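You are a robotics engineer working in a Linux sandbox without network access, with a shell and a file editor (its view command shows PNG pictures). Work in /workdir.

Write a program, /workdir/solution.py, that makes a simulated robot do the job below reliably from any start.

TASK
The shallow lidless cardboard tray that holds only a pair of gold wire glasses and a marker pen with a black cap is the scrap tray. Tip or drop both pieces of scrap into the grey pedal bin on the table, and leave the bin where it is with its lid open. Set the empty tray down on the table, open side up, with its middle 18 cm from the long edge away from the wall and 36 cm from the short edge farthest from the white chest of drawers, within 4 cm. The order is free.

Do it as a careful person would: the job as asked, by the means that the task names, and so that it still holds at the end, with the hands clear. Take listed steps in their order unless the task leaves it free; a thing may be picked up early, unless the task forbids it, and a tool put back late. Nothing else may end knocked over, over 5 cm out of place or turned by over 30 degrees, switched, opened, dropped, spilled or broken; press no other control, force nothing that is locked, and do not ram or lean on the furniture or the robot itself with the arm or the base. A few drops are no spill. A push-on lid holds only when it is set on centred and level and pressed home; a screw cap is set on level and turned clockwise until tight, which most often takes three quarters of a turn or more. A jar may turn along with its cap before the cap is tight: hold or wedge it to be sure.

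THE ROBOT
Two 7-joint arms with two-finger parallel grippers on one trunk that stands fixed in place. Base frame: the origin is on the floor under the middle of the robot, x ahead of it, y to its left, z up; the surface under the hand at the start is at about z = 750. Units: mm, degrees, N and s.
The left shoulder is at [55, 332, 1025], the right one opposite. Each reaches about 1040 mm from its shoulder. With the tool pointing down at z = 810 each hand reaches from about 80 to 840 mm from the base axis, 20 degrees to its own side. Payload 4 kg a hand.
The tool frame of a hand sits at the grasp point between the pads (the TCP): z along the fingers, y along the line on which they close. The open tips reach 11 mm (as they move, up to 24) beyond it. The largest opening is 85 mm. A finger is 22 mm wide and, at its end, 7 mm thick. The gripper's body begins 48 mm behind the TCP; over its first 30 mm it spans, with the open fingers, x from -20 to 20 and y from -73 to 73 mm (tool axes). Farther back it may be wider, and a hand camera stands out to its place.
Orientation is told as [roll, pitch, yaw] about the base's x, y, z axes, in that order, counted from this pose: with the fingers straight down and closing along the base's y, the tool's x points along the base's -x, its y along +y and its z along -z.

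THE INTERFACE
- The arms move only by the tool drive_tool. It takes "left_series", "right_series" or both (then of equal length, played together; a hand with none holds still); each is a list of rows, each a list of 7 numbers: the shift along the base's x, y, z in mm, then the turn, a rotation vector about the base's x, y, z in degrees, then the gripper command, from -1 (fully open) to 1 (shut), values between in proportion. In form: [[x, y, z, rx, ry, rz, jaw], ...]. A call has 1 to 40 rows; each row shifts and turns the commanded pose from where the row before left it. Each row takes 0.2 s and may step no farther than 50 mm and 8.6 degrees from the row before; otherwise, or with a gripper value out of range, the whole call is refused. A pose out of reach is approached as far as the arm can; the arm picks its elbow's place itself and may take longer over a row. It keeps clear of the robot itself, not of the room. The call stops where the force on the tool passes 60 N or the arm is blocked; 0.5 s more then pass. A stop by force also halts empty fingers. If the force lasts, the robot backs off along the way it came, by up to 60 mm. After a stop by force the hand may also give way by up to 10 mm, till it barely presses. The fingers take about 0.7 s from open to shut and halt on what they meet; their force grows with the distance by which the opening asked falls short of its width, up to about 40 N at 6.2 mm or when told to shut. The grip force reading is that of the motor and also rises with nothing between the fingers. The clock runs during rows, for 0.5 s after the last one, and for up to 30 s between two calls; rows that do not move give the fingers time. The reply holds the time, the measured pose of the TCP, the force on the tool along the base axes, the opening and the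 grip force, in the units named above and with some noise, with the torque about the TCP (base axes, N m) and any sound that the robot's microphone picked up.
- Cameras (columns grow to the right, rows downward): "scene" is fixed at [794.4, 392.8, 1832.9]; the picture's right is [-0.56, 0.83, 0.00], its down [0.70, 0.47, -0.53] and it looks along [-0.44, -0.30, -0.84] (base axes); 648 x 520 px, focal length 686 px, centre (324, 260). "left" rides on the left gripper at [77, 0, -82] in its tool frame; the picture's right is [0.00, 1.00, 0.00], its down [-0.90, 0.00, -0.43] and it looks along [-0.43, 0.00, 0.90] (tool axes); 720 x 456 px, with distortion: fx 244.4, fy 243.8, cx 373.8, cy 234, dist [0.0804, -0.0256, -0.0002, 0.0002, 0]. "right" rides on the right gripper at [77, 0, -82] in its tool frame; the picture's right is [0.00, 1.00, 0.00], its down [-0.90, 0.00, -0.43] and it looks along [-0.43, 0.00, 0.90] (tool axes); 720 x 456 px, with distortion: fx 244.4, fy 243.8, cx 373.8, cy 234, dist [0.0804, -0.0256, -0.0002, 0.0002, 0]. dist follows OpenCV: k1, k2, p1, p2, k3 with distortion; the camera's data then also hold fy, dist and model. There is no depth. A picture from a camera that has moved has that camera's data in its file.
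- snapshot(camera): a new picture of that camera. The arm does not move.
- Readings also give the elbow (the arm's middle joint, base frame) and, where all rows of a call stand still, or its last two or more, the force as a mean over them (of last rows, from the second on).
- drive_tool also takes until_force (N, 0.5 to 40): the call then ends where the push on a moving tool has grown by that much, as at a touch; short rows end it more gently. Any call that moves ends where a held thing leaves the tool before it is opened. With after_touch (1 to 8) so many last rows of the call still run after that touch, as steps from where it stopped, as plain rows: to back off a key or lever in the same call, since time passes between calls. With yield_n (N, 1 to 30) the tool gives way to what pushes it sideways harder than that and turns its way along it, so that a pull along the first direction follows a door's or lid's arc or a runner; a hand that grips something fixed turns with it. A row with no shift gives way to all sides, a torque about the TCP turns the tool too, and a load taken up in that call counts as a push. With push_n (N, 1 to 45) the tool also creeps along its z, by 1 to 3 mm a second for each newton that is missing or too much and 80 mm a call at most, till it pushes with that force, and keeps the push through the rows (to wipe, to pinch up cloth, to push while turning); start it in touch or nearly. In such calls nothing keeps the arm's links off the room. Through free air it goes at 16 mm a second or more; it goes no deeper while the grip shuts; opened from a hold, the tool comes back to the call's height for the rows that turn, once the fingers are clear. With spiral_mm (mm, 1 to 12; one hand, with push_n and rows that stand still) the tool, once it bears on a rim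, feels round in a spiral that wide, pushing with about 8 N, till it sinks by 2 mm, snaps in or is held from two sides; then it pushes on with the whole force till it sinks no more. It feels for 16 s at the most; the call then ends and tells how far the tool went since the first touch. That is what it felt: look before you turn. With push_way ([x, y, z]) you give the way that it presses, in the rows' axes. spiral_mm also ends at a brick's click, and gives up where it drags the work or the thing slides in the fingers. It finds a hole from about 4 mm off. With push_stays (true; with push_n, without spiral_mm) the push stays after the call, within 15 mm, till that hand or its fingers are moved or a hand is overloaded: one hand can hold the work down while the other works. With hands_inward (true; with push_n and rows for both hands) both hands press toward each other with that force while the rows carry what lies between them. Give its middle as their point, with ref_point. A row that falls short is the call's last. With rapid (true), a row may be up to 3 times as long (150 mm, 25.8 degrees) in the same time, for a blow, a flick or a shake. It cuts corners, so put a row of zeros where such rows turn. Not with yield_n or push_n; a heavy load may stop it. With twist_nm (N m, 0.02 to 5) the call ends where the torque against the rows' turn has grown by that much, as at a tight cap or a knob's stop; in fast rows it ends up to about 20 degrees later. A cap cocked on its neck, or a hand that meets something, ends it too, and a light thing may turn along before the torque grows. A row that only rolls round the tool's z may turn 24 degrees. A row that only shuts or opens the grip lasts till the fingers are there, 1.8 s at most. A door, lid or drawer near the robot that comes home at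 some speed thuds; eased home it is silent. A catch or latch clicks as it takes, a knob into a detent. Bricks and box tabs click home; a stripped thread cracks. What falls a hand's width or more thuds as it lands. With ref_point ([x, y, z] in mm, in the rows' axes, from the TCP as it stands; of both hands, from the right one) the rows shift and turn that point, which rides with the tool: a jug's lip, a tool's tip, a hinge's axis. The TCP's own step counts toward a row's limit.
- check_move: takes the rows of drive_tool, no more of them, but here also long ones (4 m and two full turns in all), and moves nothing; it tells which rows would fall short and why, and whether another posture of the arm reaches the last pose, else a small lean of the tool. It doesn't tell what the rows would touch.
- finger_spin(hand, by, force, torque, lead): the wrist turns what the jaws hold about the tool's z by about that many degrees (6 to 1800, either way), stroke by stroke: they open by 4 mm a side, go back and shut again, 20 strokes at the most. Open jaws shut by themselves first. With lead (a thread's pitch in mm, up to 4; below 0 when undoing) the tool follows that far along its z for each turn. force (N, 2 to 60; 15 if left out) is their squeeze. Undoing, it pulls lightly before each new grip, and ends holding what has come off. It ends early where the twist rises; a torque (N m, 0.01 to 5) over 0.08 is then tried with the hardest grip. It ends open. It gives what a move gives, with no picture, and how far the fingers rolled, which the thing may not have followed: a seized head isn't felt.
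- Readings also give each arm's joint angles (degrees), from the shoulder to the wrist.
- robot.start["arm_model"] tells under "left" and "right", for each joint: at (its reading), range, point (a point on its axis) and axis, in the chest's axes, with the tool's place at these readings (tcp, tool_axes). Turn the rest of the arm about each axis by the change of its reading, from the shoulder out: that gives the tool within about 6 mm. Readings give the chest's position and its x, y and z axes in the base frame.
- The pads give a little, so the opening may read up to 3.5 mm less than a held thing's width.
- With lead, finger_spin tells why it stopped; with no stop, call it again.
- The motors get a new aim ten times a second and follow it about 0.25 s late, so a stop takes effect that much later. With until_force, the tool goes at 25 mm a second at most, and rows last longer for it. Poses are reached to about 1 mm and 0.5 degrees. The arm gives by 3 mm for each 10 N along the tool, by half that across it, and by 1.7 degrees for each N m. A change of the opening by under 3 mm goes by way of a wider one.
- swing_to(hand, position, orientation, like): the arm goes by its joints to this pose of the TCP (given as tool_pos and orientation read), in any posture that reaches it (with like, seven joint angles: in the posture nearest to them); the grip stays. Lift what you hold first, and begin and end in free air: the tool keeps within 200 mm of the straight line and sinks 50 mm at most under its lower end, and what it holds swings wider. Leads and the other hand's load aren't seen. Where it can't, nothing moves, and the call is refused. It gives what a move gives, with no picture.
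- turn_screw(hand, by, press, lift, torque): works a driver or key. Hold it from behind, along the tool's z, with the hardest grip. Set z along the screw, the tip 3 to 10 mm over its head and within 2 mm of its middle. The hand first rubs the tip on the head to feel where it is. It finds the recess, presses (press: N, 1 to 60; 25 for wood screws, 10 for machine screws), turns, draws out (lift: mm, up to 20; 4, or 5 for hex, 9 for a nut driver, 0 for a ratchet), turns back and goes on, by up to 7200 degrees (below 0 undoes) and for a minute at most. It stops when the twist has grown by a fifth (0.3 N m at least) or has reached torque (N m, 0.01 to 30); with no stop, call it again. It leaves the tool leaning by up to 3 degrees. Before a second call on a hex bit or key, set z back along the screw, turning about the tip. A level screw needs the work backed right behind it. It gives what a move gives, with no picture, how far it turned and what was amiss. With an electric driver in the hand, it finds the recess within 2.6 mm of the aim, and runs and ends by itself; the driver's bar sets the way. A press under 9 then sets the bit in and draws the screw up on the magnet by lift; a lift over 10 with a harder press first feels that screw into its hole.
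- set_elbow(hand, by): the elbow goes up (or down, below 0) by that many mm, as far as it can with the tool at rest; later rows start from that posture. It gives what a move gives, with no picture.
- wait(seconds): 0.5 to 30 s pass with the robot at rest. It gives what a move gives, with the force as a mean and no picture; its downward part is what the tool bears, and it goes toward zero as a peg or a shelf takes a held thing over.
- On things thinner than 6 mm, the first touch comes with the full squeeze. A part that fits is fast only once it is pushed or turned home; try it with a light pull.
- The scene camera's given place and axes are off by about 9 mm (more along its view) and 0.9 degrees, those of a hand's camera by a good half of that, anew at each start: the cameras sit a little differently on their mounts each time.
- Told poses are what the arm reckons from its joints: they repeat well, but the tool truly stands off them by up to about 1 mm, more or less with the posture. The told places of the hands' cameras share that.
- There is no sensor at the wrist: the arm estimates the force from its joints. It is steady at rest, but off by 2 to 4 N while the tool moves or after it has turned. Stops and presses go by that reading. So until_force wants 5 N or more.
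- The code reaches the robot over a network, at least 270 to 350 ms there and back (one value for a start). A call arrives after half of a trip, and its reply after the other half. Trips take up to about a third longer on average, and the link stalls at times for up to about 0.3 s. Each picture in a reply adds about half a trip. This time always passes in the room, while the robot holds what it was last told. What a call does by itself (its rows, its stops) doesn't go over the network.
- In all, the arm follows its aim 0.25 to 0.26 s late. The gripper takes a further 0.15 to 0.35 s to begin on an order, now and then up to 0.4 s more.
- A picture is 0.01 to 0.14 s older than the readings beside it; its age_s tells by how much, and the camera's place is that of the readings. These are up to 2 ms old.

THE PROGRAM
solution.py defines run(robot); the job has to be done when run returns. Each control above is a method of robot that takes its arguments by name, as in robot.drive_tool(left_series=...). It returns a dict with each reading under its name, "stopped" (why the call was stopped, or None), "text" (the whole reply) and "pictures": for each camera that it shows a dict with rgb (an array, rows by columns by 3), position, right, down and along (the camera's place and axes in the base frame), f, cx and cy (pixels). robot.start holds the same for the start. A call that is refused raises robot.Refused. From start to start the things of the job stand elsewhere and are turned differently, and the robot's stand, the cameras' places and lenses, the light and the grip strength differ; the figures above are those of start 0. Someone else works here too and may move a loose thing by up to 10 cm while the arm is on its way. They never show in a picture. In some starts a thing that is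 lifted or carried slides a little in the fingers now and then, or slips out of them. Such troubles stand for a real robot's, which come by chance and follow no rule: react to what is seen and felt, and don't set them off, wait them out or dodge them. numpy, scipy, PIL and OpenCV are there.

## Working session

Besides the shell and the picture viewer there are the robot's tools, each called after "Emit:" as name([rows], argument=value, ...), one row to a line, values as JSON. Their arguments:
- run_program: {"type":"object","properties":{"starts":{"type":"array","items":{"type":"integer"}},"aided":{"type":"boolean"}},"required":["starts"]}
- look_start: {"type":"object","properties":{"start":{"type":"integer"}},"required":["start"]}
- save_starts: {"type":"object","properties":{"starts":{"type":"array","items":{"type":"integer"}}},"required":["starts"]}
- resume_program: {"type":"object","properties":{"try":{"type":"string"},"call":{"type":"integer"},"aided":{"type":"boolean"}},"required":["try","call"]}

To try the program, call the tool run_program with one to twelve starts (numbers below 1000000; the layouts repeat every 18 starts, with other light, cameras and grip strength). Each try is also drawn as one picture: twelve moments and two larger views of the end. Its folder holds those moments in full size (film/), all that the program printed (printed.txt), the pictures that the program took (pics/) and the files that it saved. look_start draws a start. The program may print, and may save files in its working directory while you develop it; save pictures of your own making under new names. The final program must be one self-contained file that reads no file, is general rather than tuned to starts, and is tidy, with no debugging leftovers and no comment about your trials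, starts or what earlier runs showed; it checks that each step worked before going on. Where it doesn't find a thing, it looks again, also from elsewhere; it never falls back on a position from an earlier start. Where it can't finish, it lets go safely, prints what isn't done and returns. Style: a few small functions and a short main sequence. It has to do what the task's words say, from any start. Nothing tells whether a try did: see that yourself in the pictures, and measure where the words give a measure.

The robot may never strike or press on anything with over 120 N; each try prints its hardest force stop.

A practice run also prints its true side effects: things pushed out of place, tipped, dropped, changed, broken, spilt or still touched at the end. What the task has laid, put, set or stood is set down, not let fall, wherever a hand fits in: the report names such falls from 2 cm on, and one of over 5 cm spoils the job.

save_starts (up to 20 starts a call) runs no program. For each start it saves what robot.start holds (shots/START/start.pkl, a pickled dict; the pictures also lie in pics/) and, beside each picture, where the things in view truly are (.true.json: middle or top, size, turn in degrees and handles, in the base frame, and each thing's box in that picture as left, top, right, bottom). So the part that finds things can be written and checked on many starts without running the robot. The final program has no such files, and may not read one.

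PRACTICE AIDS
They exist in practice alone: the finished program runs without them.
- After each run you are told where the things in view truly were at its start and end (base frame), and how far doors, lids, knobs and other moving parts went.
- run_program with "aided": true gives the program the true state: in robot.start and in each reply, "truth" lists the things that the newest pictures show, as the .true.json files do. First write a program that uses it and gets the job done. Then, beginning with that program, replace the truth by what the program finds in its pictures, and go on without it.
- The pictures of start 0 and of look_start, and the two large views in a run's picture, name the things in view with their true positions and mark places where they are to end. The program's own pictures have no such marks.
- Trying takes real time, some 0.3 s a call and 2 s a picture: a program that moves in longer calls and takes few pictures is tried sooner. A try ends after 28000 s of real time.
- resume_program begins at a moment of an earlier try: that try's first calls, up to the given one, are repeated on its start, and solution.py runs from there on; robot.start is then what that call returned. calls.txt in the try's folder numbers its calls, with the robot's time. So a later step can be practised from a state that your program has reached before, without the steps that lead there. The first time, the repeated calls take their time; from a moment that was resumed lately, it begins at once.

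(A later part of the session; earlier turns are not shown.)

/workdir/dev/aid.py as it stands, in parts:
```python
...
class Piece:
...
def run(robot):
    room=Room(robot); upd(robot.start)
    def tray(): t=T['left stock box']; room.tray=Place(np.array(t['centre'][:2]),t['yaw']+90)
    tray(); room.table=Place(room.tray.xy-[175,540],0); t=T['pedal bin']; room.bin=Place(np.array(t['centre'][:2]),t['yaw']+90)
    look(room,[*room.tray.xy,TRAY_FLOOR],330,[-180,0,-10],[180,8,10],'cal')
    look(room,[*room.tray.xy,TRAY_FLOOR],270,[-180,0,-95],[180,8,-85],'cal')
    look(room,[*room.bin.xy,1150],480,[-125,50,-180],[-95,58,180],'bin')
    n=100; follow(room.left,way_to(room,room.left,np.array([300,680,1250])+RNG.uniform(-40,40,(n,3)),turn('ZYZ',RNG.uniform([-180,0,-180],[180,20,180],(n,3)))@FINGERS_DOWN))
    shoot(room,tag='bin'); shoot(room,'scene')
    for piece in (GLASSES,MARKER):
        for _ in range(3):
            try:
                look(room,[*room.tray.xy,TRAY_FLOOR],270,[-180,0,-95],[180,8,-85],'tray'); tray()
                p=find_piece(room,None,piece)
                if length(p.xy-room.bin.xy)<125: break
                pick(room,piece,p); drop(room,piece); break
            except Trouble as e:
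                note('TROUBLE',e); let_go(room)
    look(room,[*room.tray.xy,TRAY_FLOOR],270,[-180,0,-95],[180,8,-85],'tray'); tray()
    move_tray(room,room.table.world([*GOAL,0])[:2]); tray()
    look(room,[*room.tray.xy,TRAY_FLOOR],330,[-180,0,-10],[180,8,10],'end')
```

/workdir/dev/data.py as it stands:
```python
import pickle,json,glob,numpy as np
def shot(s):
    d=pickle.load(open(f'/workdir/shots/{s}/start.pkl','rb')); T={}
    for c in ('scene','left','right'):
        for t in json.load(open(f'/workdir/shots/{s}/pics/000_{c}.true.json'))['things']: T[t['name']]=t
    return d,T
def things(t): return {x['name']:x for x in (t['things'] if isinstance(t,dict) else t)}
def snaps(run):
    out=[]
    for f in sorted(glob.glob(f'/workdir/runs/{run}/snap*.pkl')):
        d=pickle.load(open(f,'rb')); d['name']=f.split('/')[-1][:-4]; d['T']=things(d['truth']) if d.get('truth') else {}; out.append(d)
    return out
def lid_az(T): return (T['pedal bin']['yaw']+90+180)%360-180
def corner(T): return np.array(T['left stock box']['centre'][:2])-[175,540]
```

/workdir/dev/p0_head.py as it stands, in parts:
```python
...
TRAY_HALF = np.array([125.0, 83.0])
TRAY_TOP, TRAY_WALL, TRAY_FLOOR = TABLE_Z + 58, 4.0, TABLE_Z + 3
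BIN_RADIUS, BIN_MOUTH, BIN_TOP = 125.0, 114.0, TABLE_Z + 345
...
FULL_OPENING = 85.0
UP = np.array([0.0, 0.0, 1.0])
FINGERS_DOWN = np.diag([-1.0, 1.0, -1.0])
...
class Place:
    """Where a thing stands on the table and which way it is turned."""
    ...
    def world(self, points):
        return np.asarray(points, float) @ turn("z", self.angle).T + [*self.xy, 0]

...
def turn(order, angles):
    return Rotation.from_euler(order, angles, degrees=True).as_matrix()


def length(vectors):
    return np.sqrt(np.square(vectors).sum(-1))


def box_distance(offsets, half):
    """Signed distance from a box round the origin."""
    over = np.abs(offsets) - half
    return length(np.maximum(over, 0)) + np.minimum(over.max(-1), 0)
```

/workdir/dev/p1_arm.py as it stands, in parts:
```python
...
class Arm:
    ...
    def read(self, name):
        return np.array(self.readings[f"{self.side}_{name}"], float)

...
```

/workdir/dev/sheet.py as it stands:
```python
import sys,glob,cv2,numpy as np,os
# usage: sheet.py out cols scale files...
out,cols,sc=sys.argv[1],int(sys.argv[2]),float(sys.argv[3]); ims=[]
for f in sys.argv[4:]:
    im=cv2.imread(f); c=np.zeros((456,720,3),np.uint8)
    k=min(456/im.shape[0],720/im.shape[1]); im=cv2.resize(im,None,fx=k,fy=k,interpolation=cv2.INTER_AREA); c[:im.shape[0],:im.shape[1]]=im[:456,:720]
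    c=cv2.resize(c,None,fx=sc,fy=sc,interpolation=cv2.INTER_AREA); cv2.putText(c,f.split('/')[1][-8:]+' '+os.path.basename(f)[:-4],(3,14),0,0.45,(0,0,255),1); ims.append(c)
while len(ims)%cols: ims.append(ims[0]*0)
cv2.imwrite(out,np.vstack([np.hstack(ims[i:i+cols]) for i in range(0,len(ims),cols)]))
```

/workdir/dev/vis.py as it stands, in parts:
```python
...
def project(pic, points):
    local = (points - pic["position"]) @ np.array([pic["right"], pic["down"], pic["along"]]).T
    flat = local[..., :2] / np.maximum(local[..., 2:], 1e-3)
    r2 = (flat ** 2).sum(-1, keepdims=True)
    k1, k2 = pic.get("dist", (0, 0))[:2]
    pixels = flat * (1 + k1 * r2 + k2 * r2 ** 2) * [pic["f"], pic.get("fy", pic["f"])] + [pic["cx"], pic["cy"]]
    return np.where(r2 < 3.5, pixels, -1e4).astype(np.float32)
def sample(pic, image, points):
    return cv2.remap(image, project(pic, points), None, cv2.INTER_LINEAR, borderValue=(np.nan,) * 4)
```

```bash
cd /workdir; cat > dev/log.sh <<'E'
#!/bin/bash
sed -E 's/([0-9])\.[0-9]?([], ])/\1\2/g; s/ +/ /g; s/\[ /[/g; s/ \]/]/g; s/,//g' /workdir/runs/$1/log.txt
E
chmod +x dev/log.sh; dev/log.sh 005_start3 | cut -c1-170; dev/log.sh 005_start12 | grep -E "TROUBLE|grasp|stopped"; python3 dev/sheet.py pics/a.png 4 0.6 $(ls runs/005_start3/pics/*.png | tail -n +4 | head -16)
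```

```text
swing r 4 [413 -168 1189] [-7 -15 -4] F [-0 -1 -0] w 85 0 ('dq' np.float64(3.2)) [[417 -52 766] [575 -64 762] [480 -50 779]]
swing r 6 [509 -45 992] [-2 3 -9] F [0 -0 1] w 85 0 ('dq' np.float64(1.8)) [[417 -52 766] [575 -64 762] [480 -50 779]]
swing r 12 [500 -103 929] [-5 9 -87] F [1 0 2] w 85 0 ('dq' np.float64(0.7)) [[417 -52 766] [575 -64 762] [480 -50 779]]
swing r 17 [429 -26 1348] [23 58 -75] F [1 -1 1] w 85 0 ('dq' np.float64(2.1)) [[417 -52 766] [575 -64 762] [480 -50 779]]
swing l 21 [570 432 1243] [-11 -14 29] F [0 -1 1] w 85 0 ('dq' np.float64(0.3)) [[417 -52 766] [575 -64 762] [480 -50 779]]
swing l 23 [421 590 1280] [-3 -19 60] F [0 -1 -1] w 85 0 ('dq' np.float64(0.5)) [[417 -52 766] [575 -64 762] [480 -50 779]]
swing l 26 [331 697 1278] [-2 -18 81] F [-1 0 -0] w 85 0 ('dq' np.float64(0.7)) [[417 -52 766] [575 -64 762] [480 -50 779]]
swing r 31 [484 -104 930] [-0 9 -85] F [0 -0 1] w 85 0 ('dq' np.float64(1.4)) [[417 -52 766] [575 -64 762] [480 -50 779]]
swing r 35 [428 -85 853] [-8 0 -89] F [1 -0 1] w 85 0 ('dq' np.float64(1.6)) [[417 -52 766] [575 -64 762] [480 -50 779]]
drive r 37 [428 -85 853] [-8 0 -89] F [1 0 1] w 60 0 [[417 -52 766] [575 -64 762] [480 -50 779]]
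grasp glasses [34 0 0 -8] 7.780982061737518 [417 -86 779]
drive r 38 [428 -85 853] [-8 0 -89] F [1 0 1] w 60 0 [[417 -52 766] [575 -64 762] [480 -50 779]]
drive r 42 [418 -86 780] [-7 -0 -90] F [-1 -1 2] w 60 0 [[417 -52 766] [575 -64 762] [480 -50 779]]
drive r 44 [418 -86 780] [-7 -0 -90] F [-1 -1 2] w 47 2 [[417 -51 766] [575 -64 762] [480 -50 779]]
drive r 45 [436 -86 780] [-7 -0 -90] F [-2 -1 1] w 47 2 [[435 -51 766] [575 -64 762] [480 -50 779]]
drive r 47 [435 -86 780] [-7 -0 -90] F [-2 -1 1] w 60 0 [[434 -51 766] [575 -64 762] [480 -50 779]]
drive r 48 [435 -85 777] [0 0 -89] F [-0 -0 0] w 60 0 [[434 -51 766] [575 -64 762] [480 -50 779]]
drive r 49 [435 -87 775] [0 0 -89] F [-1 0 1] w 60 0 [[434 -51 766] [575 -64 762] [480 -50 779]]
drive r 51 [434 -86 775] [0 0 -89] F [-0 -0 0] w 47 38 [[435 -50 766] [575 -64 762] [480 -50 779]]
drive r 54 [435 -85 874] [0 0 -89] F [-0 0 0] w 47 38 [[435 -49 865] [575 -64 762] [480 -50 779]]
swing r 59 [445 -32 1109] [-0 5 -113] F [-0 -0 -0] w 47 37 ('dq' np.float64(0.3)) [[459 1 1102] [575 -64 762] [480 -50 779]]
swing r 64 [506 8 1204] [-48 -4 139] F [-0 -1 1] w 47 38 ('dq' np.float64(4.8)) [[536 -6 1195] [575 -64 762] [480 -50 779]]
swing r 67 [528 169 1240] [-39 -44 131] F [0 -2 -0] w 47 38 ('dq' np.float64(0.4)) [[544 162 1210] [575 -64 762] [480 -50 779]]
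swing r 69 [500 300 1243] [21 -68 81] F [1 -2 0] w 47 39 ('dq' np.float64(0.6)) [[493 303 1202] [575 -64 762] [480 -50 779]]
drive r 72 [500 300 1244] [20 -68 82] F [0 -1 -0] w 83 0 ['heard: thud'] [[519 344 787] [575 -64 762] [480 -50 779]]
swing r 76 [519 100 1205] [-38 -54 153] F [1 -0 0] w 83 0 ('dq' np.float64(1.5)) [[519 344 787] [575 -64 762] [480 -50 779]]
swing r 80 [470 -4 1093] [-37 -19 -167] F [0 -0 1] w 83 0 ('dq' np.float64(1.1)) [[519 344 787] [575 -64 762] [480 -50 779]]
swing r 84 [490 -92 932] [-4 4 -95] F [-1 0 0] w 83 0 ('dq' np.float64(1.3)) [[519 344 787] [575 -64 762] [480 -50 779]]
drive r 86 [490 -92 932] [-4 4 -95] F [-0 0 1] w 83 0 [[519 344 787] [575 -64 762] [480 -50 779]]
swing r 90 [533 -113 929] [11 -6 -90] F [-1 -0 0] w 83 0 ('dq' np.float64(0.4)) [[519 344 787] [575 -64 762] [480 -50 779]]
swing r 91 [544 -107 915] [19 -1 -93] F [-1 -0 1] w 83 0 ('dq' np.float64(1.2)) [[519 344 787] [575 -64 762] [480 -50 779]]
swing r 93 [541 -79 854] [20 0 -89] F [-1 -1 1] w 83 0 ('dq' np.float64(0.5)) [[519 344 787] [575 -64 762] [480 -50 779]]
drive r 95 [541 -79 853] [20 0 -89] F [-1 -1 1] w 25 0 [[519 344 787] [575 -64 762] [480 -50 779]]
grasp marker [-20 180 0 -20] 5.786896157723277 [567 -79 783]
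drive r 97 [541 -79 853] [20 0 -89] F [-1 -0 0] w 25 0 [[519 344 787] [575 -64 762] [480 -50 779]]
drive r 101 [566 -79 782] [19 0 -90] F [-0 -0 1] w 25 0 [[519 344 787] [575 -64 762] [480 -50 779]]
drive r 102 [567 -79 783] [20 0 -90] F [0 -0 -1] w 20 28 [[519 344 787] [574 -64 762] [480 -50 779]]
drive r 104 [536 -79 784] [20 0 -90] F [1 -0 0] w 20 23 [[519 344 787] [543 -64 763] [480 -50 779]]
drive r 106 [536 -80 784] [20 0 -90] F [0 0 0] w 25 0 [[519 344 787] [545 -65 762] [480 -50 779]]
drive r 108 [545 -78 780] [0 -0 -90] F [0 0 0] w 25 0 [[519 344 787] [545 -65 762] [480 -50 779]]
drive r 109 [544 -80 778] [-0 0 -90] F [0 0 0] w 25 0 [[519 344 787] [545 -65 762] [480 -50 779]]
drive r 110 [545 -79 778] [-0 0 -90] F [0 1 -0] w 17 38 [[519 344 787] [544 -65 762] [480 -50 779]]
drive r 113 [544 -79 877] [-0 0 -90] F [1 -1 -2] w 17 39 [[519 344 787] [544 -65 861] [480 -50 779]]
swing r 117 [507 29 1123] [-1 33 -125] F [1 0 -0] w 17 38 ('dq' np.float64(1.8)) [[519 344 787] [519 48 1118] [480 -50 779]]
swing r 120 [551 186 1272] [13 54 -105] F [1 -0 0] w 17 39 ('dq' np.float64(2.1)) [[519 344 787] [560 208 1275] [480 -50 779]]
swing r 121 [515 259 1200] [-8 48 -117] F [0 -1 1] w 17 39 ('dq' np.float64(0.4)) [[519 344 787] [522 281 1201] [480 -50 779]]
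drive r 124 [516 258 1200] [-8 48 -117] F [0 -1 1] w 52 0 ['heard: thud thud'] [[519 344 787] [543 301 783] [480 -50 779]]
swing r 128 [594 84 1176] [26 36 -78] F [0 0 -0] w 52 0 ('dq' np.float64(2.4)) [[520 343 787] [543 301 783] [480 -50 779]]
swing r 130 [569 -32 1036] [-1 26 -98] F [1 0 1] w 52 0 ('dq' np.float64(0.9)) [[520 343 787] [543 301 783] [480 -50 779]]
swing r 132 [499 -115 925] [-7 12 -93] F [2 -0 0] w 52 0 ('dq' np.float64(0.8)) [[520 343 787] [543 301 783] [480 -50 779]]
drive r 133 [500 -115 925] [-7 12 -93] F [-0 -0 -0] w 85 0 [[520 343 787] [543 301 783] [480 -50 779]]
swing r 137 [501 -120 924] [-0 9 -63] F [0 0 -0] w 85 0 ('dq' np.float64(0.2)) [[520 343 787] [543 301 783] [480 -50 779]]
swing r 140 [503 -127 924] [2 -3 -25] F [-0 1 -1] w 85 0 ('dq' np.float64(1.1)) [[520 343 787] [543 301 783] [480 -50 779]]
swing r 142 [479 -131 865] [-0 0 0] F [0 0 -0] w 85 0 ('dq' np.float64(1.3)) [[520 343 787] [543 301 783] [480 -50 779]]
drive r 144 [480 -131 866] [-0 0 0] F [-0 1 -1] w 40 0 [[520 343 787] [543 301 783] [480 -50 779]]
drive r 148 [479 -130 795] [-0 0 0] F [-0 -1 1] w 40 0 [[520 343 787] [543 301 783] [480 -50 779]]
drive r 150 [480 -130 795] [0 0 0] F [0 -0 0] w 2 33 [[520 343 787] [543 301 783] [480 -48 779]]
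drive r 152 [480 -131 808] [-0 0 0] F [0 -1 -2] w 2 32 [[520 343 787] [543 301 783] [480 -49 792]]
drive r 155 [483 -311 808] [0 0 0] F [0 0 -0] w 2 33 [[520 343 787] [543 301 783] [484 -230 791]]
drive r 158 [485 -310 795] [0 0 0] F [-0 -0 2] w 2 33 [[520 343 787] [543 301 783] [486 -228 779]]
drive r 159 [485 -310 795] [0 0 0] F [-0 -0 1] w 40 0 [[520 343 787] [543 301 783] [486 -229 779]]
drive r 161 [485 -310 867] [0 -0 0] F [0 -0 -1] w 40 0 [[520 343 787] [543 301 783] [486 -229 779]]
swing r 165 [513 -225 994] [-1 3 -0] F [0 -1 -1] w 40 0 ('dq' np.float64(1.0)) [[520 343 787] [543 301 783] [486 -229 779]]
drive r 167 [513 -225 993] [-1 3 -0] F [-0 -1 -0] w 85 0 [[520 343 787] [543 301 783] [486 -229 779]]
grasp glasses [34 0 0 -8] 7.780982061737518 [367 -36 779]
grasp marker [-5 180 0 -20] 5.786896157723277 [517 -14 783]
```

View /workdir/pics/a.png

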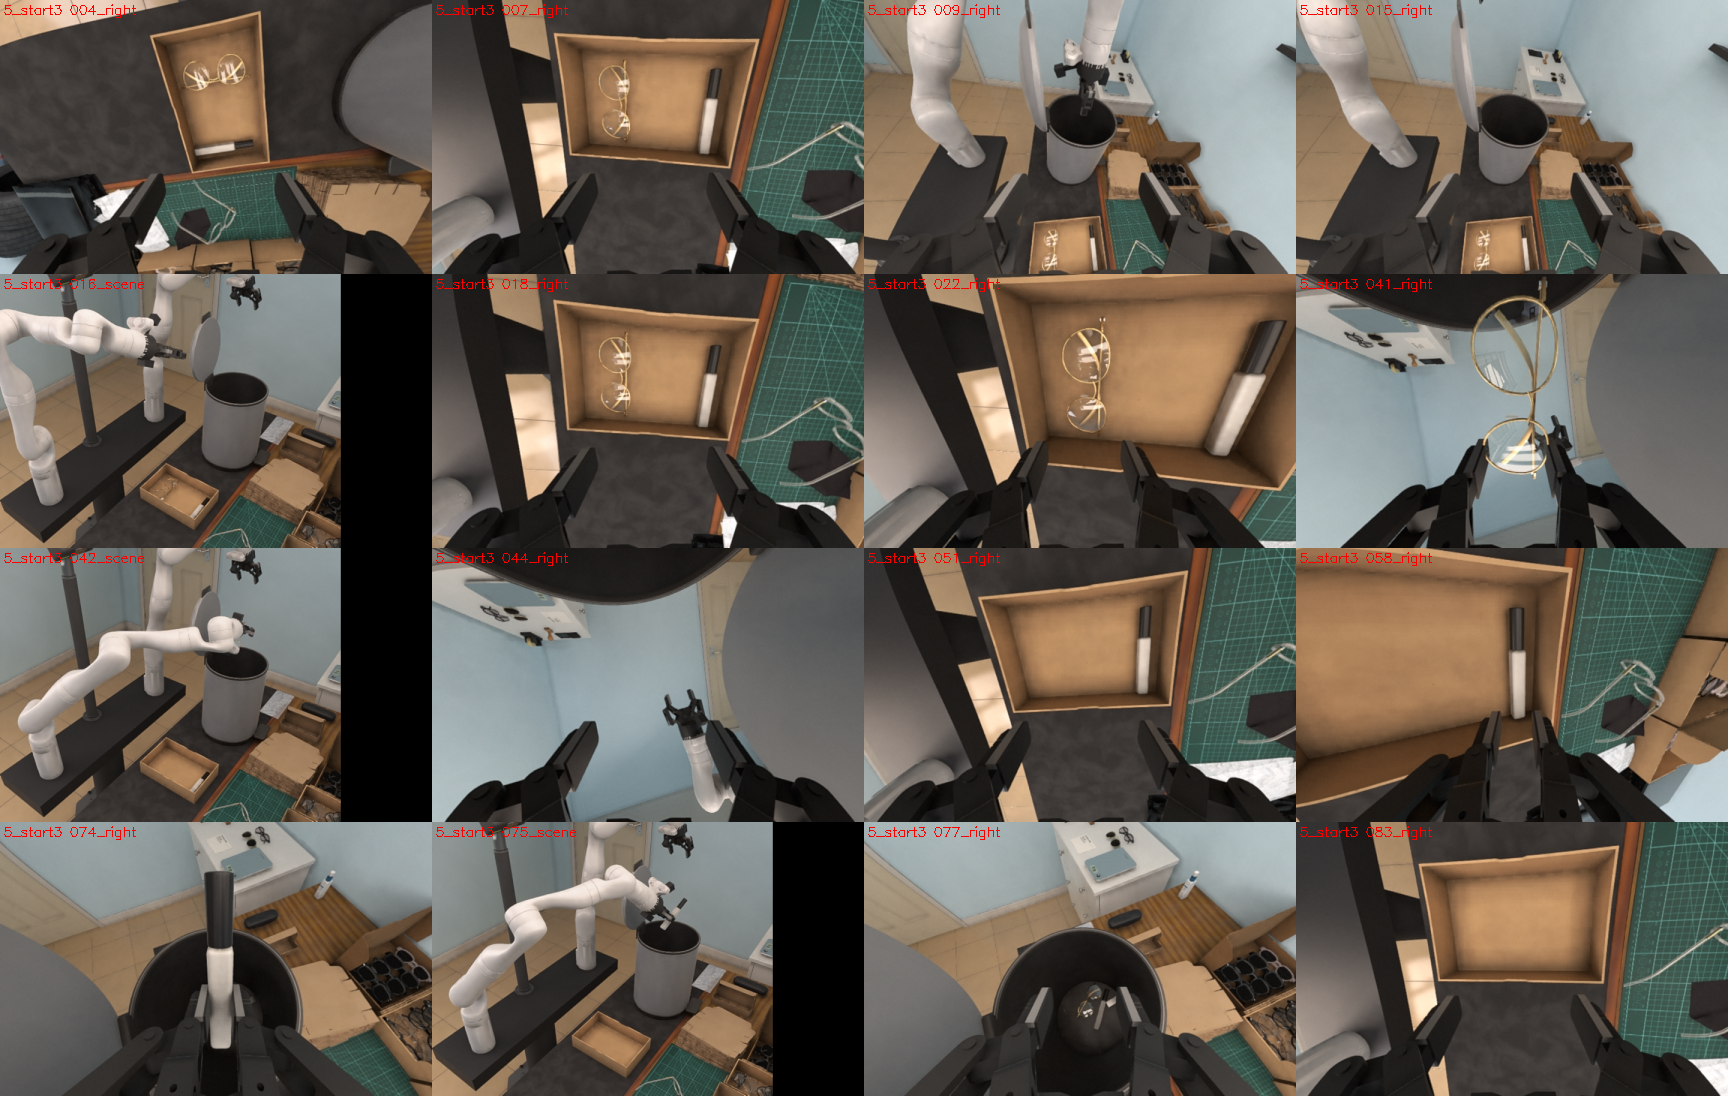

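```bash
cd /workdir; python3 - <<'E'
import sys; sys.path.insert(0,'dev')
from data import *; from vis import *
S=snaps('003_start0'); out=[]
for i,n,z in ((1,'gold wire glasses',775),(9,'gold wire glasses',775),(14,'gold wire glasses',772),(1,'marker pen',768),(2,'marker pen',768)):
    d=S[i]; p=d['pic']; c=d['T'][n]['centre']
    X,Y=np.meshgrid(c[0]+np.arange(-160,160.)/4,c[1]+np.arange(-340,340.)/4,indexing='xy')
    im=np.nan_to_num(sample(p,p['rgb'].astype(np.float32),np.dstack([X,Y,X*0+z])))[:,:,::-1].astype(np.uint8).copy()
    im[20::40,::40]=(255,0,0); im[21::40,::40]=(255,0,0); im[20::40,1::40]=(255,0,0); cv2.circle(im,(160,340),3,(0,0,255)); out.append(im)
cv2.imwrite('pics/a.png',np.hstack(out))
E
```

```text
(no output)
```

View /workdir/pics/a.png

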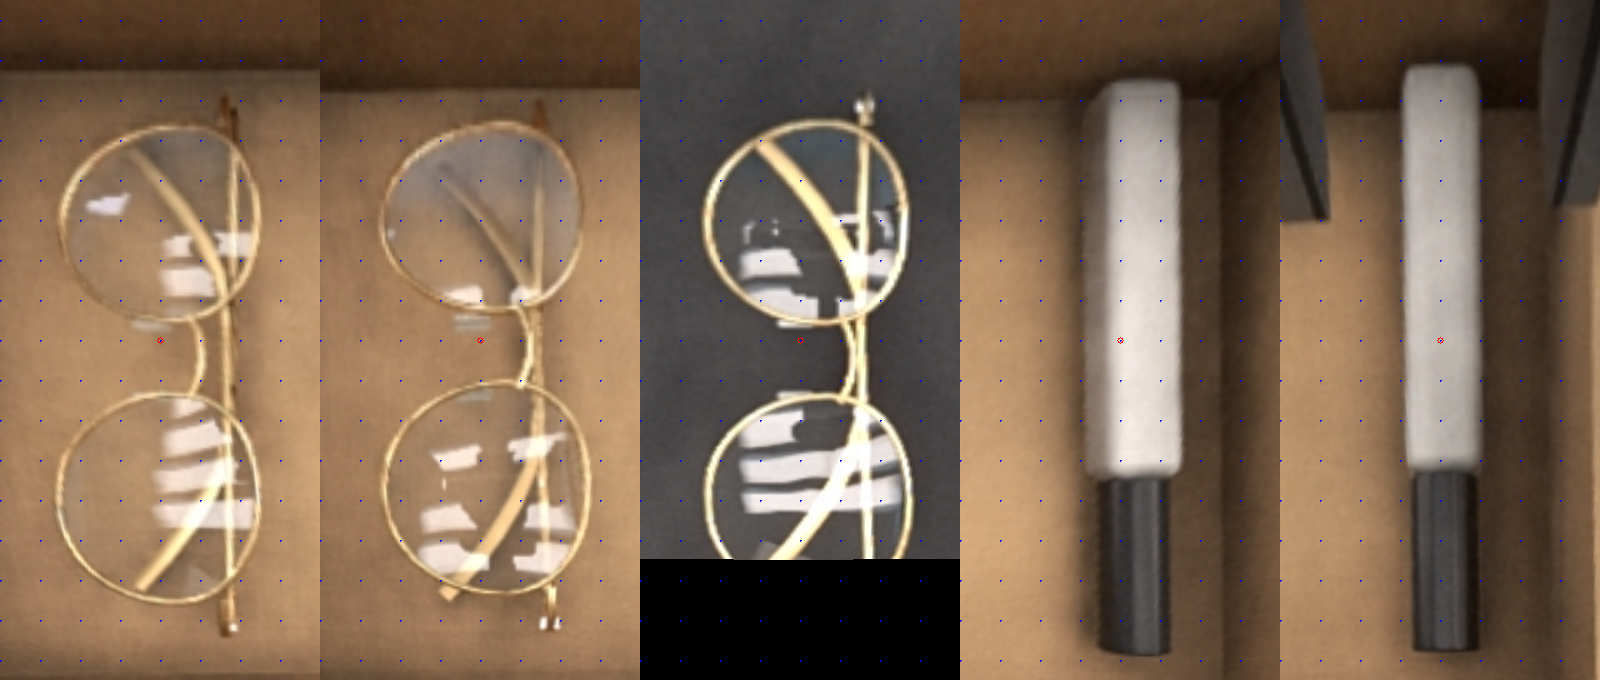

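```bash
cd /workdir; cat > dev/p3_vis.py <<'E'
# ---------------------------------------------------------------- seeing

def project(picture, points):
    """The pixels at which points show; far outside the picture for points out of view."""
    local = (points - picture["position"]) @ np.array([picture[key] for key in CAMERA_AXES]).T
    flat = local[..., :2] / np.maximum(local[..., 2:], 1e-3)
    radial = np.square(flat).sum(-1, keepdims=True)
    k1, k2 = picture.get("dist", (0, 0))[:2]
    pixels = flat * (1 + k1 * radial + k2 * radial ** 2) * [picture["f"], picture.get("fy", picture["f"])]
    return np.where(radial < 3.5, pixels + [picture["cx"], picture["cy"]], -1e4).astype(np.float32)


def sample(picture, image, points):
    """The values of an image at a grid of points in the room; NaN where they are out of view."""
    return cv2.remap(image.astype(np.float32), project(picture, points), None, cv2.INTER_LINEAR,
                     borderValue=(np.nan,) * 4)


def tone(picture, colour):
    """Brightness on a log scale, so that an edge counts the same in any light."""
    return np.log(picture["rgb"] @ np.array(colour, np.float32) + 12)


def remount(picture, mount):
    """The picture with its camera shifted and turned along its own axes."""
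    axes = np.array([picture[key] for key in CAMERA_AXES])
    turned = Rotation.from_rotvec(mount[3:], degrees=True).as_matrix().T @ axes
    return {**picture, "position": picture["position"] + mount[:3] @ axes, **dict(zip(CAMERA_AXES, turned))}


def slopes(image, blur):
    """The gradient as complex numbers: real along the columns, imaginary along the rows."""
    rows, columns = np.gradient(cv2.GaussianBlur(image.astype(np.float32), (0, 0), blur))
    return np.nan_to_num(columns + 1j * rows)


def grid(half, step):
    counts = np.ceil(np.broadcast_to(half, 2) / step)
    x, y = np.meshgrid(*(step * np.arange(-count, count + 1) for count in counts))
    return np.dstack([x, y, 0 * x])


def match(picture, shape, z, around, half, step, angles):
    """Lay an outline over the picture as seen from above at height z; give the best score and place."""
    stencil = grid(shape.radius, step)
    rim = len(stencil) // 2
    points = around.world(grid(np.add(half, rim * step), step) + z * UP)
    image = cv2.GaussianBlur(tone(picture, shape.colour), (0, 0), 0.6)
    edges = slopes(sample(picture, image, points), 0.7)
    edges = (edges / np.hypot(np.abs(edges), 0.02)) ** shape.power
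    best = (-1.0, None)
    for angle in angles:
        ideal = slopes(shape.paint((stencil @ turn("z", angle))[..., :2], step), 1.0)
        ideal = np.abs(ideal) * np.exp(1j * shape.power * np.angle(ideal)) / np.abs(ideal).sum()
        scores = sum(cv2.matchTemplate(part(edges).astype(np.float32), part(ideal).astype(np.float32), cv2.TM_CCORR)
                     for part in (np.real, np.imag))
        _, score, _, (column, row) = cv2.minMaxLoc(scores)
        if score > best[0]:
            best = score, Place(points[row + rim, column + rim, :2], around.angle + angle)
    return best


def patch(points, step, middle, half):
    return np.clip(0.5 - box_distance(points - middle, half) / step, 0, 1)


def disc(points, step, middle, radius):
    return np.clip(0.5 - (length(points - middle) - radius) / step, 0, 1)


@dataclass
class Shape:
    """How a thing looks from above. With power 2 it does not matter which side of an edge is brighter."""
    paint: callable
    radius: float
    colour: tuple
    power: int = 1


RED, BLUE, GREY = (1, 0, 0), (0, 0, 1), (0.3, 0.4, 0.3)
CORNER_SHAPE = Shape(lambda p, s: -patch(p, s, (1000, 1000), 1000), 280, RED)
TRAY_SHAPE = Shape(lambda p, s: patch(p, s, 0, TRAY_HALF), 160, RED)
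MOUTH_SHAPE = Shape(lambda p, s: -disc(p, 14, 0, 118), 140, GREY, 2)
MARKER_SHAPE = Shape(lambda p, s: patch(p, s, (-21, 0), (47.5, 9)) - 0.6 * patch(p, s, (47.5, 0), (21, 8.5)), 76, BLUE)
GLASSES_SHAPE = Shape(lambda p, s: disc(np.abs(p), s, (34, 0), 24), 68, RED, 2)


def rim_edges(picture, tray, reach):
    """Find the outer edge of the tray's rim near where it is expected: points of the rim, their
    outward directions, and the pixels where the edge shows."""
    along = np.linspace(-0.9, 0.9, 16)
    outward = np.repeat([(1, 0, 0), (-1, 0, 0), (0, 1, 0), (0, -1, 0)], len(along), 0)
    rim = (outward + np.tile(along, 4)[:, None] * outward[:, [1, 0, 2]]) * [*TRAY_HALF, 0] + TRAY_TOP * UP
    lines = tray.world(rim[:, None] + np.arange(-reach, reach, 0.25)[:, None] * outward[:, None])
    red = sample(picture, cv2.GaussianBlur(picture["rgb"][..., 0], (0, 0), 0.7), lines)
    fall = np.nan_to_num(red[:, :-6] - red[:, 6:]) / np.sqrt(np.nan_to_num(red[:, 6:]) + 12)
    wall_hidden = ((tray.local(picture["position"]) - rim) * outward).sum(1) < 0
    good = wall_hidden & (fall.max(1) > 1.5)
    return rim[good], outward[good], project(picture, lines[np.arange(len(rim)), fall.argmax(1) + 3])[good]


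def fit_tray(pictures, tray, mount, free_mount=False):
    """Fit the tray's place, and the camera's mount if it is free, to the rim. Also give the share that fits."""
    def misses(values):
        place, errors = Place(values[:2], values[2]), []
        for picture, (rim, outward, pixels) in zip(pictures, found):
            view = remount(picture, values[3:])
            at = project(view, place.world(rim)) @ [1, 1j]
            tangent = project(view, place.world(rim + 5 * np.cross(UP, outward))) @ [1, 1j] - at
            errors.append(((pixels @ [1, 1j] - at) * np.abs(tangent) / tangent).imag)
        return np.concatenate([*errors, (values[3:] - mount) / MOUNT_PLAY * (1.5 if free_mount else 100)])

    values = np.r_[tray.xy, tray.angle, mount]
    for reach in (16, 8, 5) if free_mount else (8, 5):
        found = [rim_edges(remount(picture, values[3:]), Place(values[:2], values[2]), reach) for picture in pictures]
        values = least_squares(misses, values, loss="soft_l1").x
    share = (np.abs(misses(values)[:-6]) < 2).sum() / (64 * len(pictures))
    return Place(values[:2], values[2]), values[3:], share


E
sed -i 's/-1e4).astype(np.float32)/-1e4)/; s/project(picture, points), None/project(picture, points).astype(np.float32), None/' dev/p3_vis.py
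python3 - <<'E'
import re
s=open('/workdir/dev/p0_head.py').read()
s=s.replace('UP = np.array','CAMERA_AXES = ("right", "down", "along")\nMOUNT_PLAY = np.array([5, 5, 8, 0.5, 0.5, 0.5])   # how far a hand camera may sit and point off\nUP = np.array',1)
open('/workdir/dev/p0_head.py','w').write(s)
E
cat > dev/t_vis.py <<'E'
import sys,time; sys.path.insert(0,'dev')
from data import *
exec(''.join(open(f'dev/{f}.py').read() for f in ('p0_head','p3_vis')))
np.set_printoptions(precision=1,suppress=True,linewidth=200)
for s in range(18):
    d,T=shot(s); P=d['pictures']; t=time.time(); o=f'{s:2d}'
    sc,c=match(P['right'],CORNER_SHAPE,750,Place(np.array([400,-600]),0),(250,300),4,range(-20,21,2)); o+=f' corner {sc:.2f} {c.xy-corner(T)} {c.angle}'
    sc,tr=match(P['right'],TRAY_SHAPE,TRAY_TOP,Place(c.world([175,550,0])[:2],c.angle),(130,420),4,range(-90,90,3)); o+=f' tray {sc:.2f} {tr.xy-T["left stock box"]["centre"][:2]} {tr.angle}'
    for cam in ('scene','left'):
        sc,b=match(P[cam],MOUTH_SHAPE,BIN_TOP,Place(c.world([175,800,0])[:2],c.angle),(150,400),3,[0]); o+=f' {cam} {sc:.2f} {b.xy-T["pedal bin"]["centre"][:2]}'
    print(o,f'{time.time()-t:.1f}s')
for run in sorted(glob.glob('runs/00[45]_*')):
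    S=snaps(run[5:]); T=S[0]['T']; c=np.array(T['left stock box']['centre'][:2])
    sc,tr=match(S[1]['pic'],TRAY_SHAPE,TRAY_TOP,Place(c,0),100,3,range(-90,90,3))
    tr,m,sh=fit_tray([S[0]['pic'],S[1]['pic']],tr,np.zeros(6),True); o=f'{run[5:]} {sc:.2f} {tr.xy-c} {tr.angle:.1f} m {m} {sh:.2f}'
    p=remount(S[1]['pic'],m)
    sc,g=match(p,GLASSES_SHAPE,775,tr,TRAY_HALF,1.5,range(0,180,3)); o+=f' gl {sc:.2f} {g.xy-T["gold wire glasses"]["centre"][:2]} {g.angle:.0f}'
    sc,g=match(p,MARKER_SHAPE,765,tr,TRAY_HALF,1.5,range(0,360,3)); o+=f' mk {sc:.2f} {g.xy-T["marker pen"]["centre"][:2]-[0,4.5]} {g.angle:.0f}'
    print(o)
E
python3 dev/t_vis.py
```

```text
 0 corner 0.83 [ -9. -14.] 0 tray 0.59 [-45.  28.] -90 scene 0.45 [  0. -15.] left 0.48 [3. 3.] 0.5s
 1 corner 0.93 [  3. -12.] 0 tray 0.78 [ 11. -10.] 0 scene 0.48 [ -6. -12.] left 0.37 [ 3. 12.] 0.4s
 2 corner 0.56 [-33. 386.] 0 tray 0.63 [-21. -16.] 0 scene 0.78 [  6. -12.] left 0.20 [-105.   93.] 0.4s
 3 corner 0.88 [  3. -22.] 0 tray 0.63 [23. -8.] 0 scene 0.76 [ -1. -29.] left 0.55 [2. 1.] 0.4s
 4 corner 0.91 [-5. -6.] 0 tray 0.67 [-1. -4.] 0 scene 0.39 [-23.  25.] left 0.39 [-2.  1.] 0.4s
 5 corner 0.90 [ -1. -10.] 0 tray 0.65 [23.  0.] -3 scene 0.59 [-8. 10.] left 0.30 [1. 4.] 0.4s
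 6 corner 0.76 [-11. -16.] 4 tray 0.49 [-52.   36.8] 91 scene 0.68 [  8.2 -17.7] left 0.37 [3.5 6. ] 0.4s
 7 corner 0.75 [ 1. -8.] 6 tray 0.70 [-6.8 -5.5] 0 scene 0.46 [-24.5  19.7] left 0.48 [-1.1 -2. ] 0.4s
 8 corner 0.83 [ -7. -18.] 2 tray 0.66 [-2.2 -5.4] -1 scene 0.76 [ 1.9 24.2] left 0.40 [2.5 6.2] 0.4s
 9 corner 0.74 [ -5. -28.] 2 tray 0.56 [-45.4  19.1] -88 scene 0.54 [ 3.1 16.4] left 0.35 [ 9.8 -4.3] 0.4s
10 corner 0.90 [-5. -6.] 0 tray 0.60 [15. -4.] 0 scene 0.52 [ 24. -37.] left 0.46 [ 0. -4.] 0.4s
11 corner 0.88 [-7.  0.] 0 tray 0.59 [-3.  2.] 0 scene 0.57 [-4.  8.] left 0.25 [-4. 14.] 0.4s
12 corner 0.91 [-3. -4.] 0 tray 0.70 [13.  2.] 0 scene 0.75 [-5. -9.] left 0.48 [1. 3.] 0.4s
13 corner 0.83 [ -7. -14.] 2 tray 0.63 [-2.  -5.4] -1 scene 0.62 [ 7.4 -3.3] left 0.46 [7.  8.7] 0.4s
14 corner 0.86 [ -7. -10.] 2 tray 0.65 [-50.8  20.9] 89 scene 0.56 [ 14.2 -10.2] left 0.62 [-4.2  1.2] 0.4s
15 corner 0.82 [-15.  -8.] 0 tray 0.73 [-11. -14.] 0 scene 0.76 [11.  1.] left 0.34 [-4.  7.] 0.4s
16 corner 0.92 [ 5. -8.] 0 tray 0.70 [25. 10.] 0 scene 0.59 [-5.  4.] left 0.60 [1. 1.] 0.4s
17 corner 0.87 [ -3. -14.] 0 tray 0.65 [21. -4.] 0 scene 0.33 [ 4. -9.] left 0.38 [4. 3.] 0.4s
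004_start1 0.63 [ 8.6 -2.9] -0.1 m [ -4.  -20.3   1.   -3.2   0.9   0.3] 0.68 gl 0.30 [169.2  72.5] 66 mk 0.80 [-2.4 -2.5] 93
004_start2 0.71 [-0.9 -0.6] -0.2 m [ 6.   7.4  1.2 -0.3 -0.1 -0.1] 0.98 gl 0.41 [2.1 0.1] 90 mk 0.85 [-1.5 -0.4] 90
004_start3 0.45 [ 41.4 -55.9] -88.8 m [-7.7 -2.5 23.6  0.1  1.6  0.3] 0.48 gl 0.31 [25.3 -1.5] -47 mk 0.77 [-12.4  -6.6] 91
004_start4 0.67 [ 5.3 -2. ] 0.1 m [ -6.5 -19.1   4.2  -3.6   0.8   0.3] 0.70 gl 0.33 [2.3 1.3] 90 mk 0.86 [-5.7 -1.3] 93
004_start6 0.45 [11.  -1.6] -0.5 m [-0.1  3.4 14.8 -0.1 -0.4 -0.1] 0.58 gl 0.47 [0.5 1. ] 89 mk 0.83 [-3.1 -1.9] 89
004_start7 0.66 [ 3.9 -4.9] 1.1 m [-18.    0.9   8.    0.2   2.6   0.3] 0.80 gl 0.38 [-3.6 -2.7] 82 mk 0.83 [-10.   0.] 91
004_start8 0.61 [-2.3 -1.7] -0.2 m [ 4.9 -2.7 -1.8 -0.1  0.  -0. ] 1.00 gl 0.39 [-0.8  0.5] 90 mk 0.82 [-2.9 -1.4] 90
004_start9 0.58 [ 7.7 -8.2] -0.5 m [-1.2  1.6 16.8 -0.2  0.2  0.1] 0.86 gl 0.40 [-2.8 -5.5] 89 mk 0.82 [ -6.4 -10. ] 89
005_start12 0.66 [-0.2 -1.9] 0.3 m [-4.4  0.7 -0.5  0.1 -0.3 -0.1] 1.00 gl 0.48 [ 2.8 -1.8] 90 mk 0.86 [-0.7 -0.9] 90
005_start3 0.54 [ 0.2 -2. ] 0.2 m [2.5 0.9 1.3 0.9 0.5 0.1] 1.00 gl 0.44 [ 3.2 -1.7] 90 mk 0.87 [-0.2 -1.2] 90<string>:169: RuntimeWarning: invalid value encountered in divide
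```

```bash
cd /workdir; python3 - <<'E'
s=open('dev/p3_vis.py').read()
a=s.index('def tone('); b=s.index('def remount(')
s=s[:a]+'''def tone(picture, colour):
    """A mix of the colour channels on a log scale, so that an edge counts the same in any light."""
    mixed = cv2.GaussianBlur(picture["rgb"] @ np.array(colour, np.float32), (0, 0), 0.6)
    return np.log(np.maximum(mixed, 0) + 20)


'''+s[b:]
a=s.index('def grid(')
s=s[:a]+'''def edges(image):
    """Where the image gets brighter, and which way: of length near 1 at any clear edge."""
    slope = slopes(image, 1.0)
    return slope / np.hypot(np.abs(slope), 0.04)


def ridges(image):
    """Thin bright lines, with twice the angle of their normal: of length near 1 at any clear line."""
    slope = slopes(image, 0.9)
    down, across = np.gradient(slope)
    bend = -(across + 1j * down)
    strength = np.maximum(np.abs(bend) - across.real - down.imag - np.abs(slope), 0)
    field = np.exp(1j * np.angle(bend)) * strength / np.hypot(strength, 0.025)
    field = cv2.GaussianBlur(np.dstack([field.real, field.imag]), (0, 0), 1.0) @ [1, 1j]
    return field / np.hypot(np.abs(field), 0.25)


'''+s[a:]
s=s.replace('''    image = cv2.GaussianBlur(tone(picture, shape.colour), (0, 0), 0.6)
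    edges = slopes(sample(picture, image, points), 0.7)
    edges = (edges / np.hypot(np.abs(edges), 0.02)) ** shape.power
''','''    field = (ridges if shape.wiry else edges)(sample(picture, tone(picture, shape.colour), points))
''').replace('1j * shape.power *','1j * (1 + shape.wiry) *').replace('part(edges)','part(field)').replace('power: int = 1','wiry: bool = False').replace('With power 2 it does not matter which side of an edge is brighter.','Of a wiry one, only the outline shows, as a bright line.')
s=s.replace('RED, BLUE, GREY = (1, 0, 0), (0, 0, 1), (0.3, 0.4, 0.3)','RED, BLUE, GREY, BROWN = (1, 0, 0), (0, 0, 1), (0.3, 0.5, 0.2), (1, 0, -0.9)').replace('TRAY_HALF), 160, RED','TRAY_HALF), 165, BROWN').replace('-disc(p, 14, 0, 118), 140, GREY, 2','disc(p, 8, 0, 120), 140, GREY, True').replace('(34, 0), 24), 68, RED, 2','(33.5, 0), 24.3), 68, GREY, True')
s=s.replace('''    red = sample(picture, cv2.GaussianBlur(picture["rgb"][..., 0], (0, 0), 0.7), lines)
    fall = np.nan_to_num(red[:, :-6] - red[:, 6:]) / np.sqrt(np.nan_to_num(red[:, 6:]) + 12)
''','''    level = np.exp(sample(picture, tone(picture, BROWN if reach > 3 else RED), lines))
    fall = np.nan_to_num(level[:, :-6] - level[:, 6:])
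''').replace('fall.max(1) > 1.5','fall.max(1) > 10').replace('(16, 8, 5) if free_mount else (8, 5)','(24, 12, 6, 3) if free_mount else (12, 6, 3)').replace('* np.abs(tangent) / tangent)','* np.exp(-1j * np.angle(tangent)))')
open('dev/p3_vis.py','w').write(s)
E
sed -i 's/\[175,540\]/[180,550]/' dev/data.py dev/aid.py; sed -i 's/(130,420),4,range(-90,90,3)/(130,420),6,range(-90,90,3)/; s/100,3,range(-90,90,3)/100,6,range(-90,90,3)/' dev/t_vis.py; python3 dev/t_vis.py
```

```text
 0 corner 0.82 [-4. -4.] 0 tray 0.65 [9. 2.] -3 scene 0.35 [ -3. -15.] left 0.36 [0. 0.] 0.3s
 1 corner 0.93 [ 8. -2.] 0 tray 0.83 [ 15. -14.] -3 scene 0.30 [-9. -6.] left 0.32 [3. 0.] 0.3s
 2 corner 0.52 [-28. 396.] 0 tray 0.62 [-27. -24.] -9 scene 0.60 [  6. -15.] left 0.19 [-90.  84.] 0.3s
 3 corner 0.86 [  8. -12.] 0 tray 0.73 [  9. -12.] 0 scene 0.55 [ -1. -17.] left 0.37 [11. -8.] 0.3s
 4 corner 0.89 [0. 4.] 0 tray 0.75 [ 1. -8.] 0 scene 0.30 [-23.  25.] left 0.36 [-11.   4.] 0.3s
 5 corner 0.89 [4. 0.] 0 tray 0.76 [17.  0.] -3 scene 0.44 [-11.  13.] left 0.28 [-2. -5.] 0.3s
 6 corner 0.70 [-6. -6.] 4 tray 0.58 [-7.9  7.8] 4 scene 0.63 [ 4.5 -8.9] left 0.36 [0.5 5.8] 0.4s
 7 corner 0.70 [2. 2.] 4 tray 0.74 [-10.2  -9. ] 1 scene 0.32 [-23.7  17.7] left 0.38 [-1.5  1.2] 0.3s
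 8 corner 0.82 [-2. -8.] 2 tray 0.77 [-2.1 -7.4] 2 scene 0.41 [-1.  21.1] left 0.34 [-0.3  0.1] 0.2s
 9 corner 0.71 [  0. -18.] 2 tray 0.68 [ 11.7 -11. ] -1 scene 0.52 [ 0.2 13.3] left 0.23 [ 10.  -10.3] 0.2s
10 corner 0.88 [0. 4.] 0 tray 0.73 [ 1. -8.] 0 scene 0.48 [ 18. -31.] left 0.39 [ 0. -4.] 0.3s
11 corner 0.88 [-2. 10.] 0 tray 0.70 [-7. -2.] 0 scene 0.48 [-7.  2.] left 0.28 [-7. 11.] 0.3s
12 corner 0.92 [2. 6.] 0 tray 0.73 [9. 0.] 0 scene 0.56 [-5. -9.] left 0.48 [4. 0.] 0.3s
13 corner 0.82 [-6.  0.] 0 tray 0.74 [ 1. -6.] 3 scene 0.56 [11. -4.] left 0.49 [8. 8.] 0.2s
14 corner 0.84 [-6.  4.] 0 tray 0.64 [-11.   4.] -3 scene 0.50 [ 13. -10.] left 0.44 [-5.  2.] 0.2s
15 corner 0.82 [-10.  -2.] 0 tray 0.76 [ -9. -14.] 3 scene 0.64 [8. 3.] left 0.34 [-1.  0.] 0.2s
16 corner 0.91 [10.  2.] 0 tray 0.76 [23.  8.] 0 scene 0.53 [-2.  4.] left 0.40 [1. 1.] 0.2s
17 corner 0.87 [ 2. -4.] 0 tray 0.73 [15. -4.] 0 scene 0.27 [97. -3.] left 0.27 [-5.  0.] 0.3s
004_start1 0.77 [ 3.9 -4.4] 2.3 m [-32.4 -10.1   8.7  -0.3   5.9   0.3] 0.84 gl 0.23 [154.8  14.6] 122 mk 0.76 [-8.4  0.9] 92
004_start2 0.56 [ 1.7 -5.2] 1.7 m [-20.2   0.4  14.8  -0.9   4.1   0.3] 0.83 gl 0.28 [-5.9 -0.9] 89 mk 0.80 [-12.2   0.7] 92
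004_start3 0.66 [ 2.5 -5.9] 2.5 m [-25.4  -6.   15.3   0.1   5.2   0.3] 0.86 gl 0.30 [-3.6 -2.4] 89 mk 0.80 [-9.7 -0.3] 92
004_start4 0.73 [ 2. -4.] 1.4 m [-22.6  -8.8  10.2  -0.8   3.5   0.3] 0.86 gl 0.34 [-2.6 -0.7] 91 mk 0.80 [-10.4   1.6] 91
004_start6 0.57 [ 2.6 -4. ] -0.2 m [-9.7  0.7 24.9  0.2  1.3  0.3] 0.85 gl 0.36 [-0.4 -0.2] 90 mk 0.78 [-8.4 -0.8] 90
004_start7 0.73 [ 3.6 -4.6] 1.4 m [-21.9   0.2   7.7   0.1   3.3   0.3] 0.84 gl 0.28 [-32.1  44.5] 157 mk 0.82 [-8.8  1. ] 91
004_start8 0.71 [ 0.2 -5.7] 2.0 m [-24.6  -9.8  12.1  -0.8   4.8   0.3] 0.85 gl 0.27 [-35.9  42.3] 158 mk 0.79 [-13.6  -0.9] 92
004_start9 0.64 [ 7.6 -8.8] -0.7 m [-0.4  5.4 17.1  0.6 -0.  -0. ] 0.79 gl 0.46 [-4.4 -5.9] 89 mk 0.79 [-6.5 -9.3] 89
005_start12 0.65 [ 3.1 -3.3] 0.3 m [-10.6  -7.7  12.6   0.   -0.2  -0. ] 0.62 gl 0.33 [0.1 1.4] 90 mk 0.76 [-10.8   3.7] 90
005_start3 0.63 [ 0.4 -1.9] 0.2 m [2.8 0.5 0.7 0.8 0.5 0.1] 1.00 gl 0.44 [ 1.9 -1.6] 90 mk 0.85 [-0.1 -1.1] 90
```

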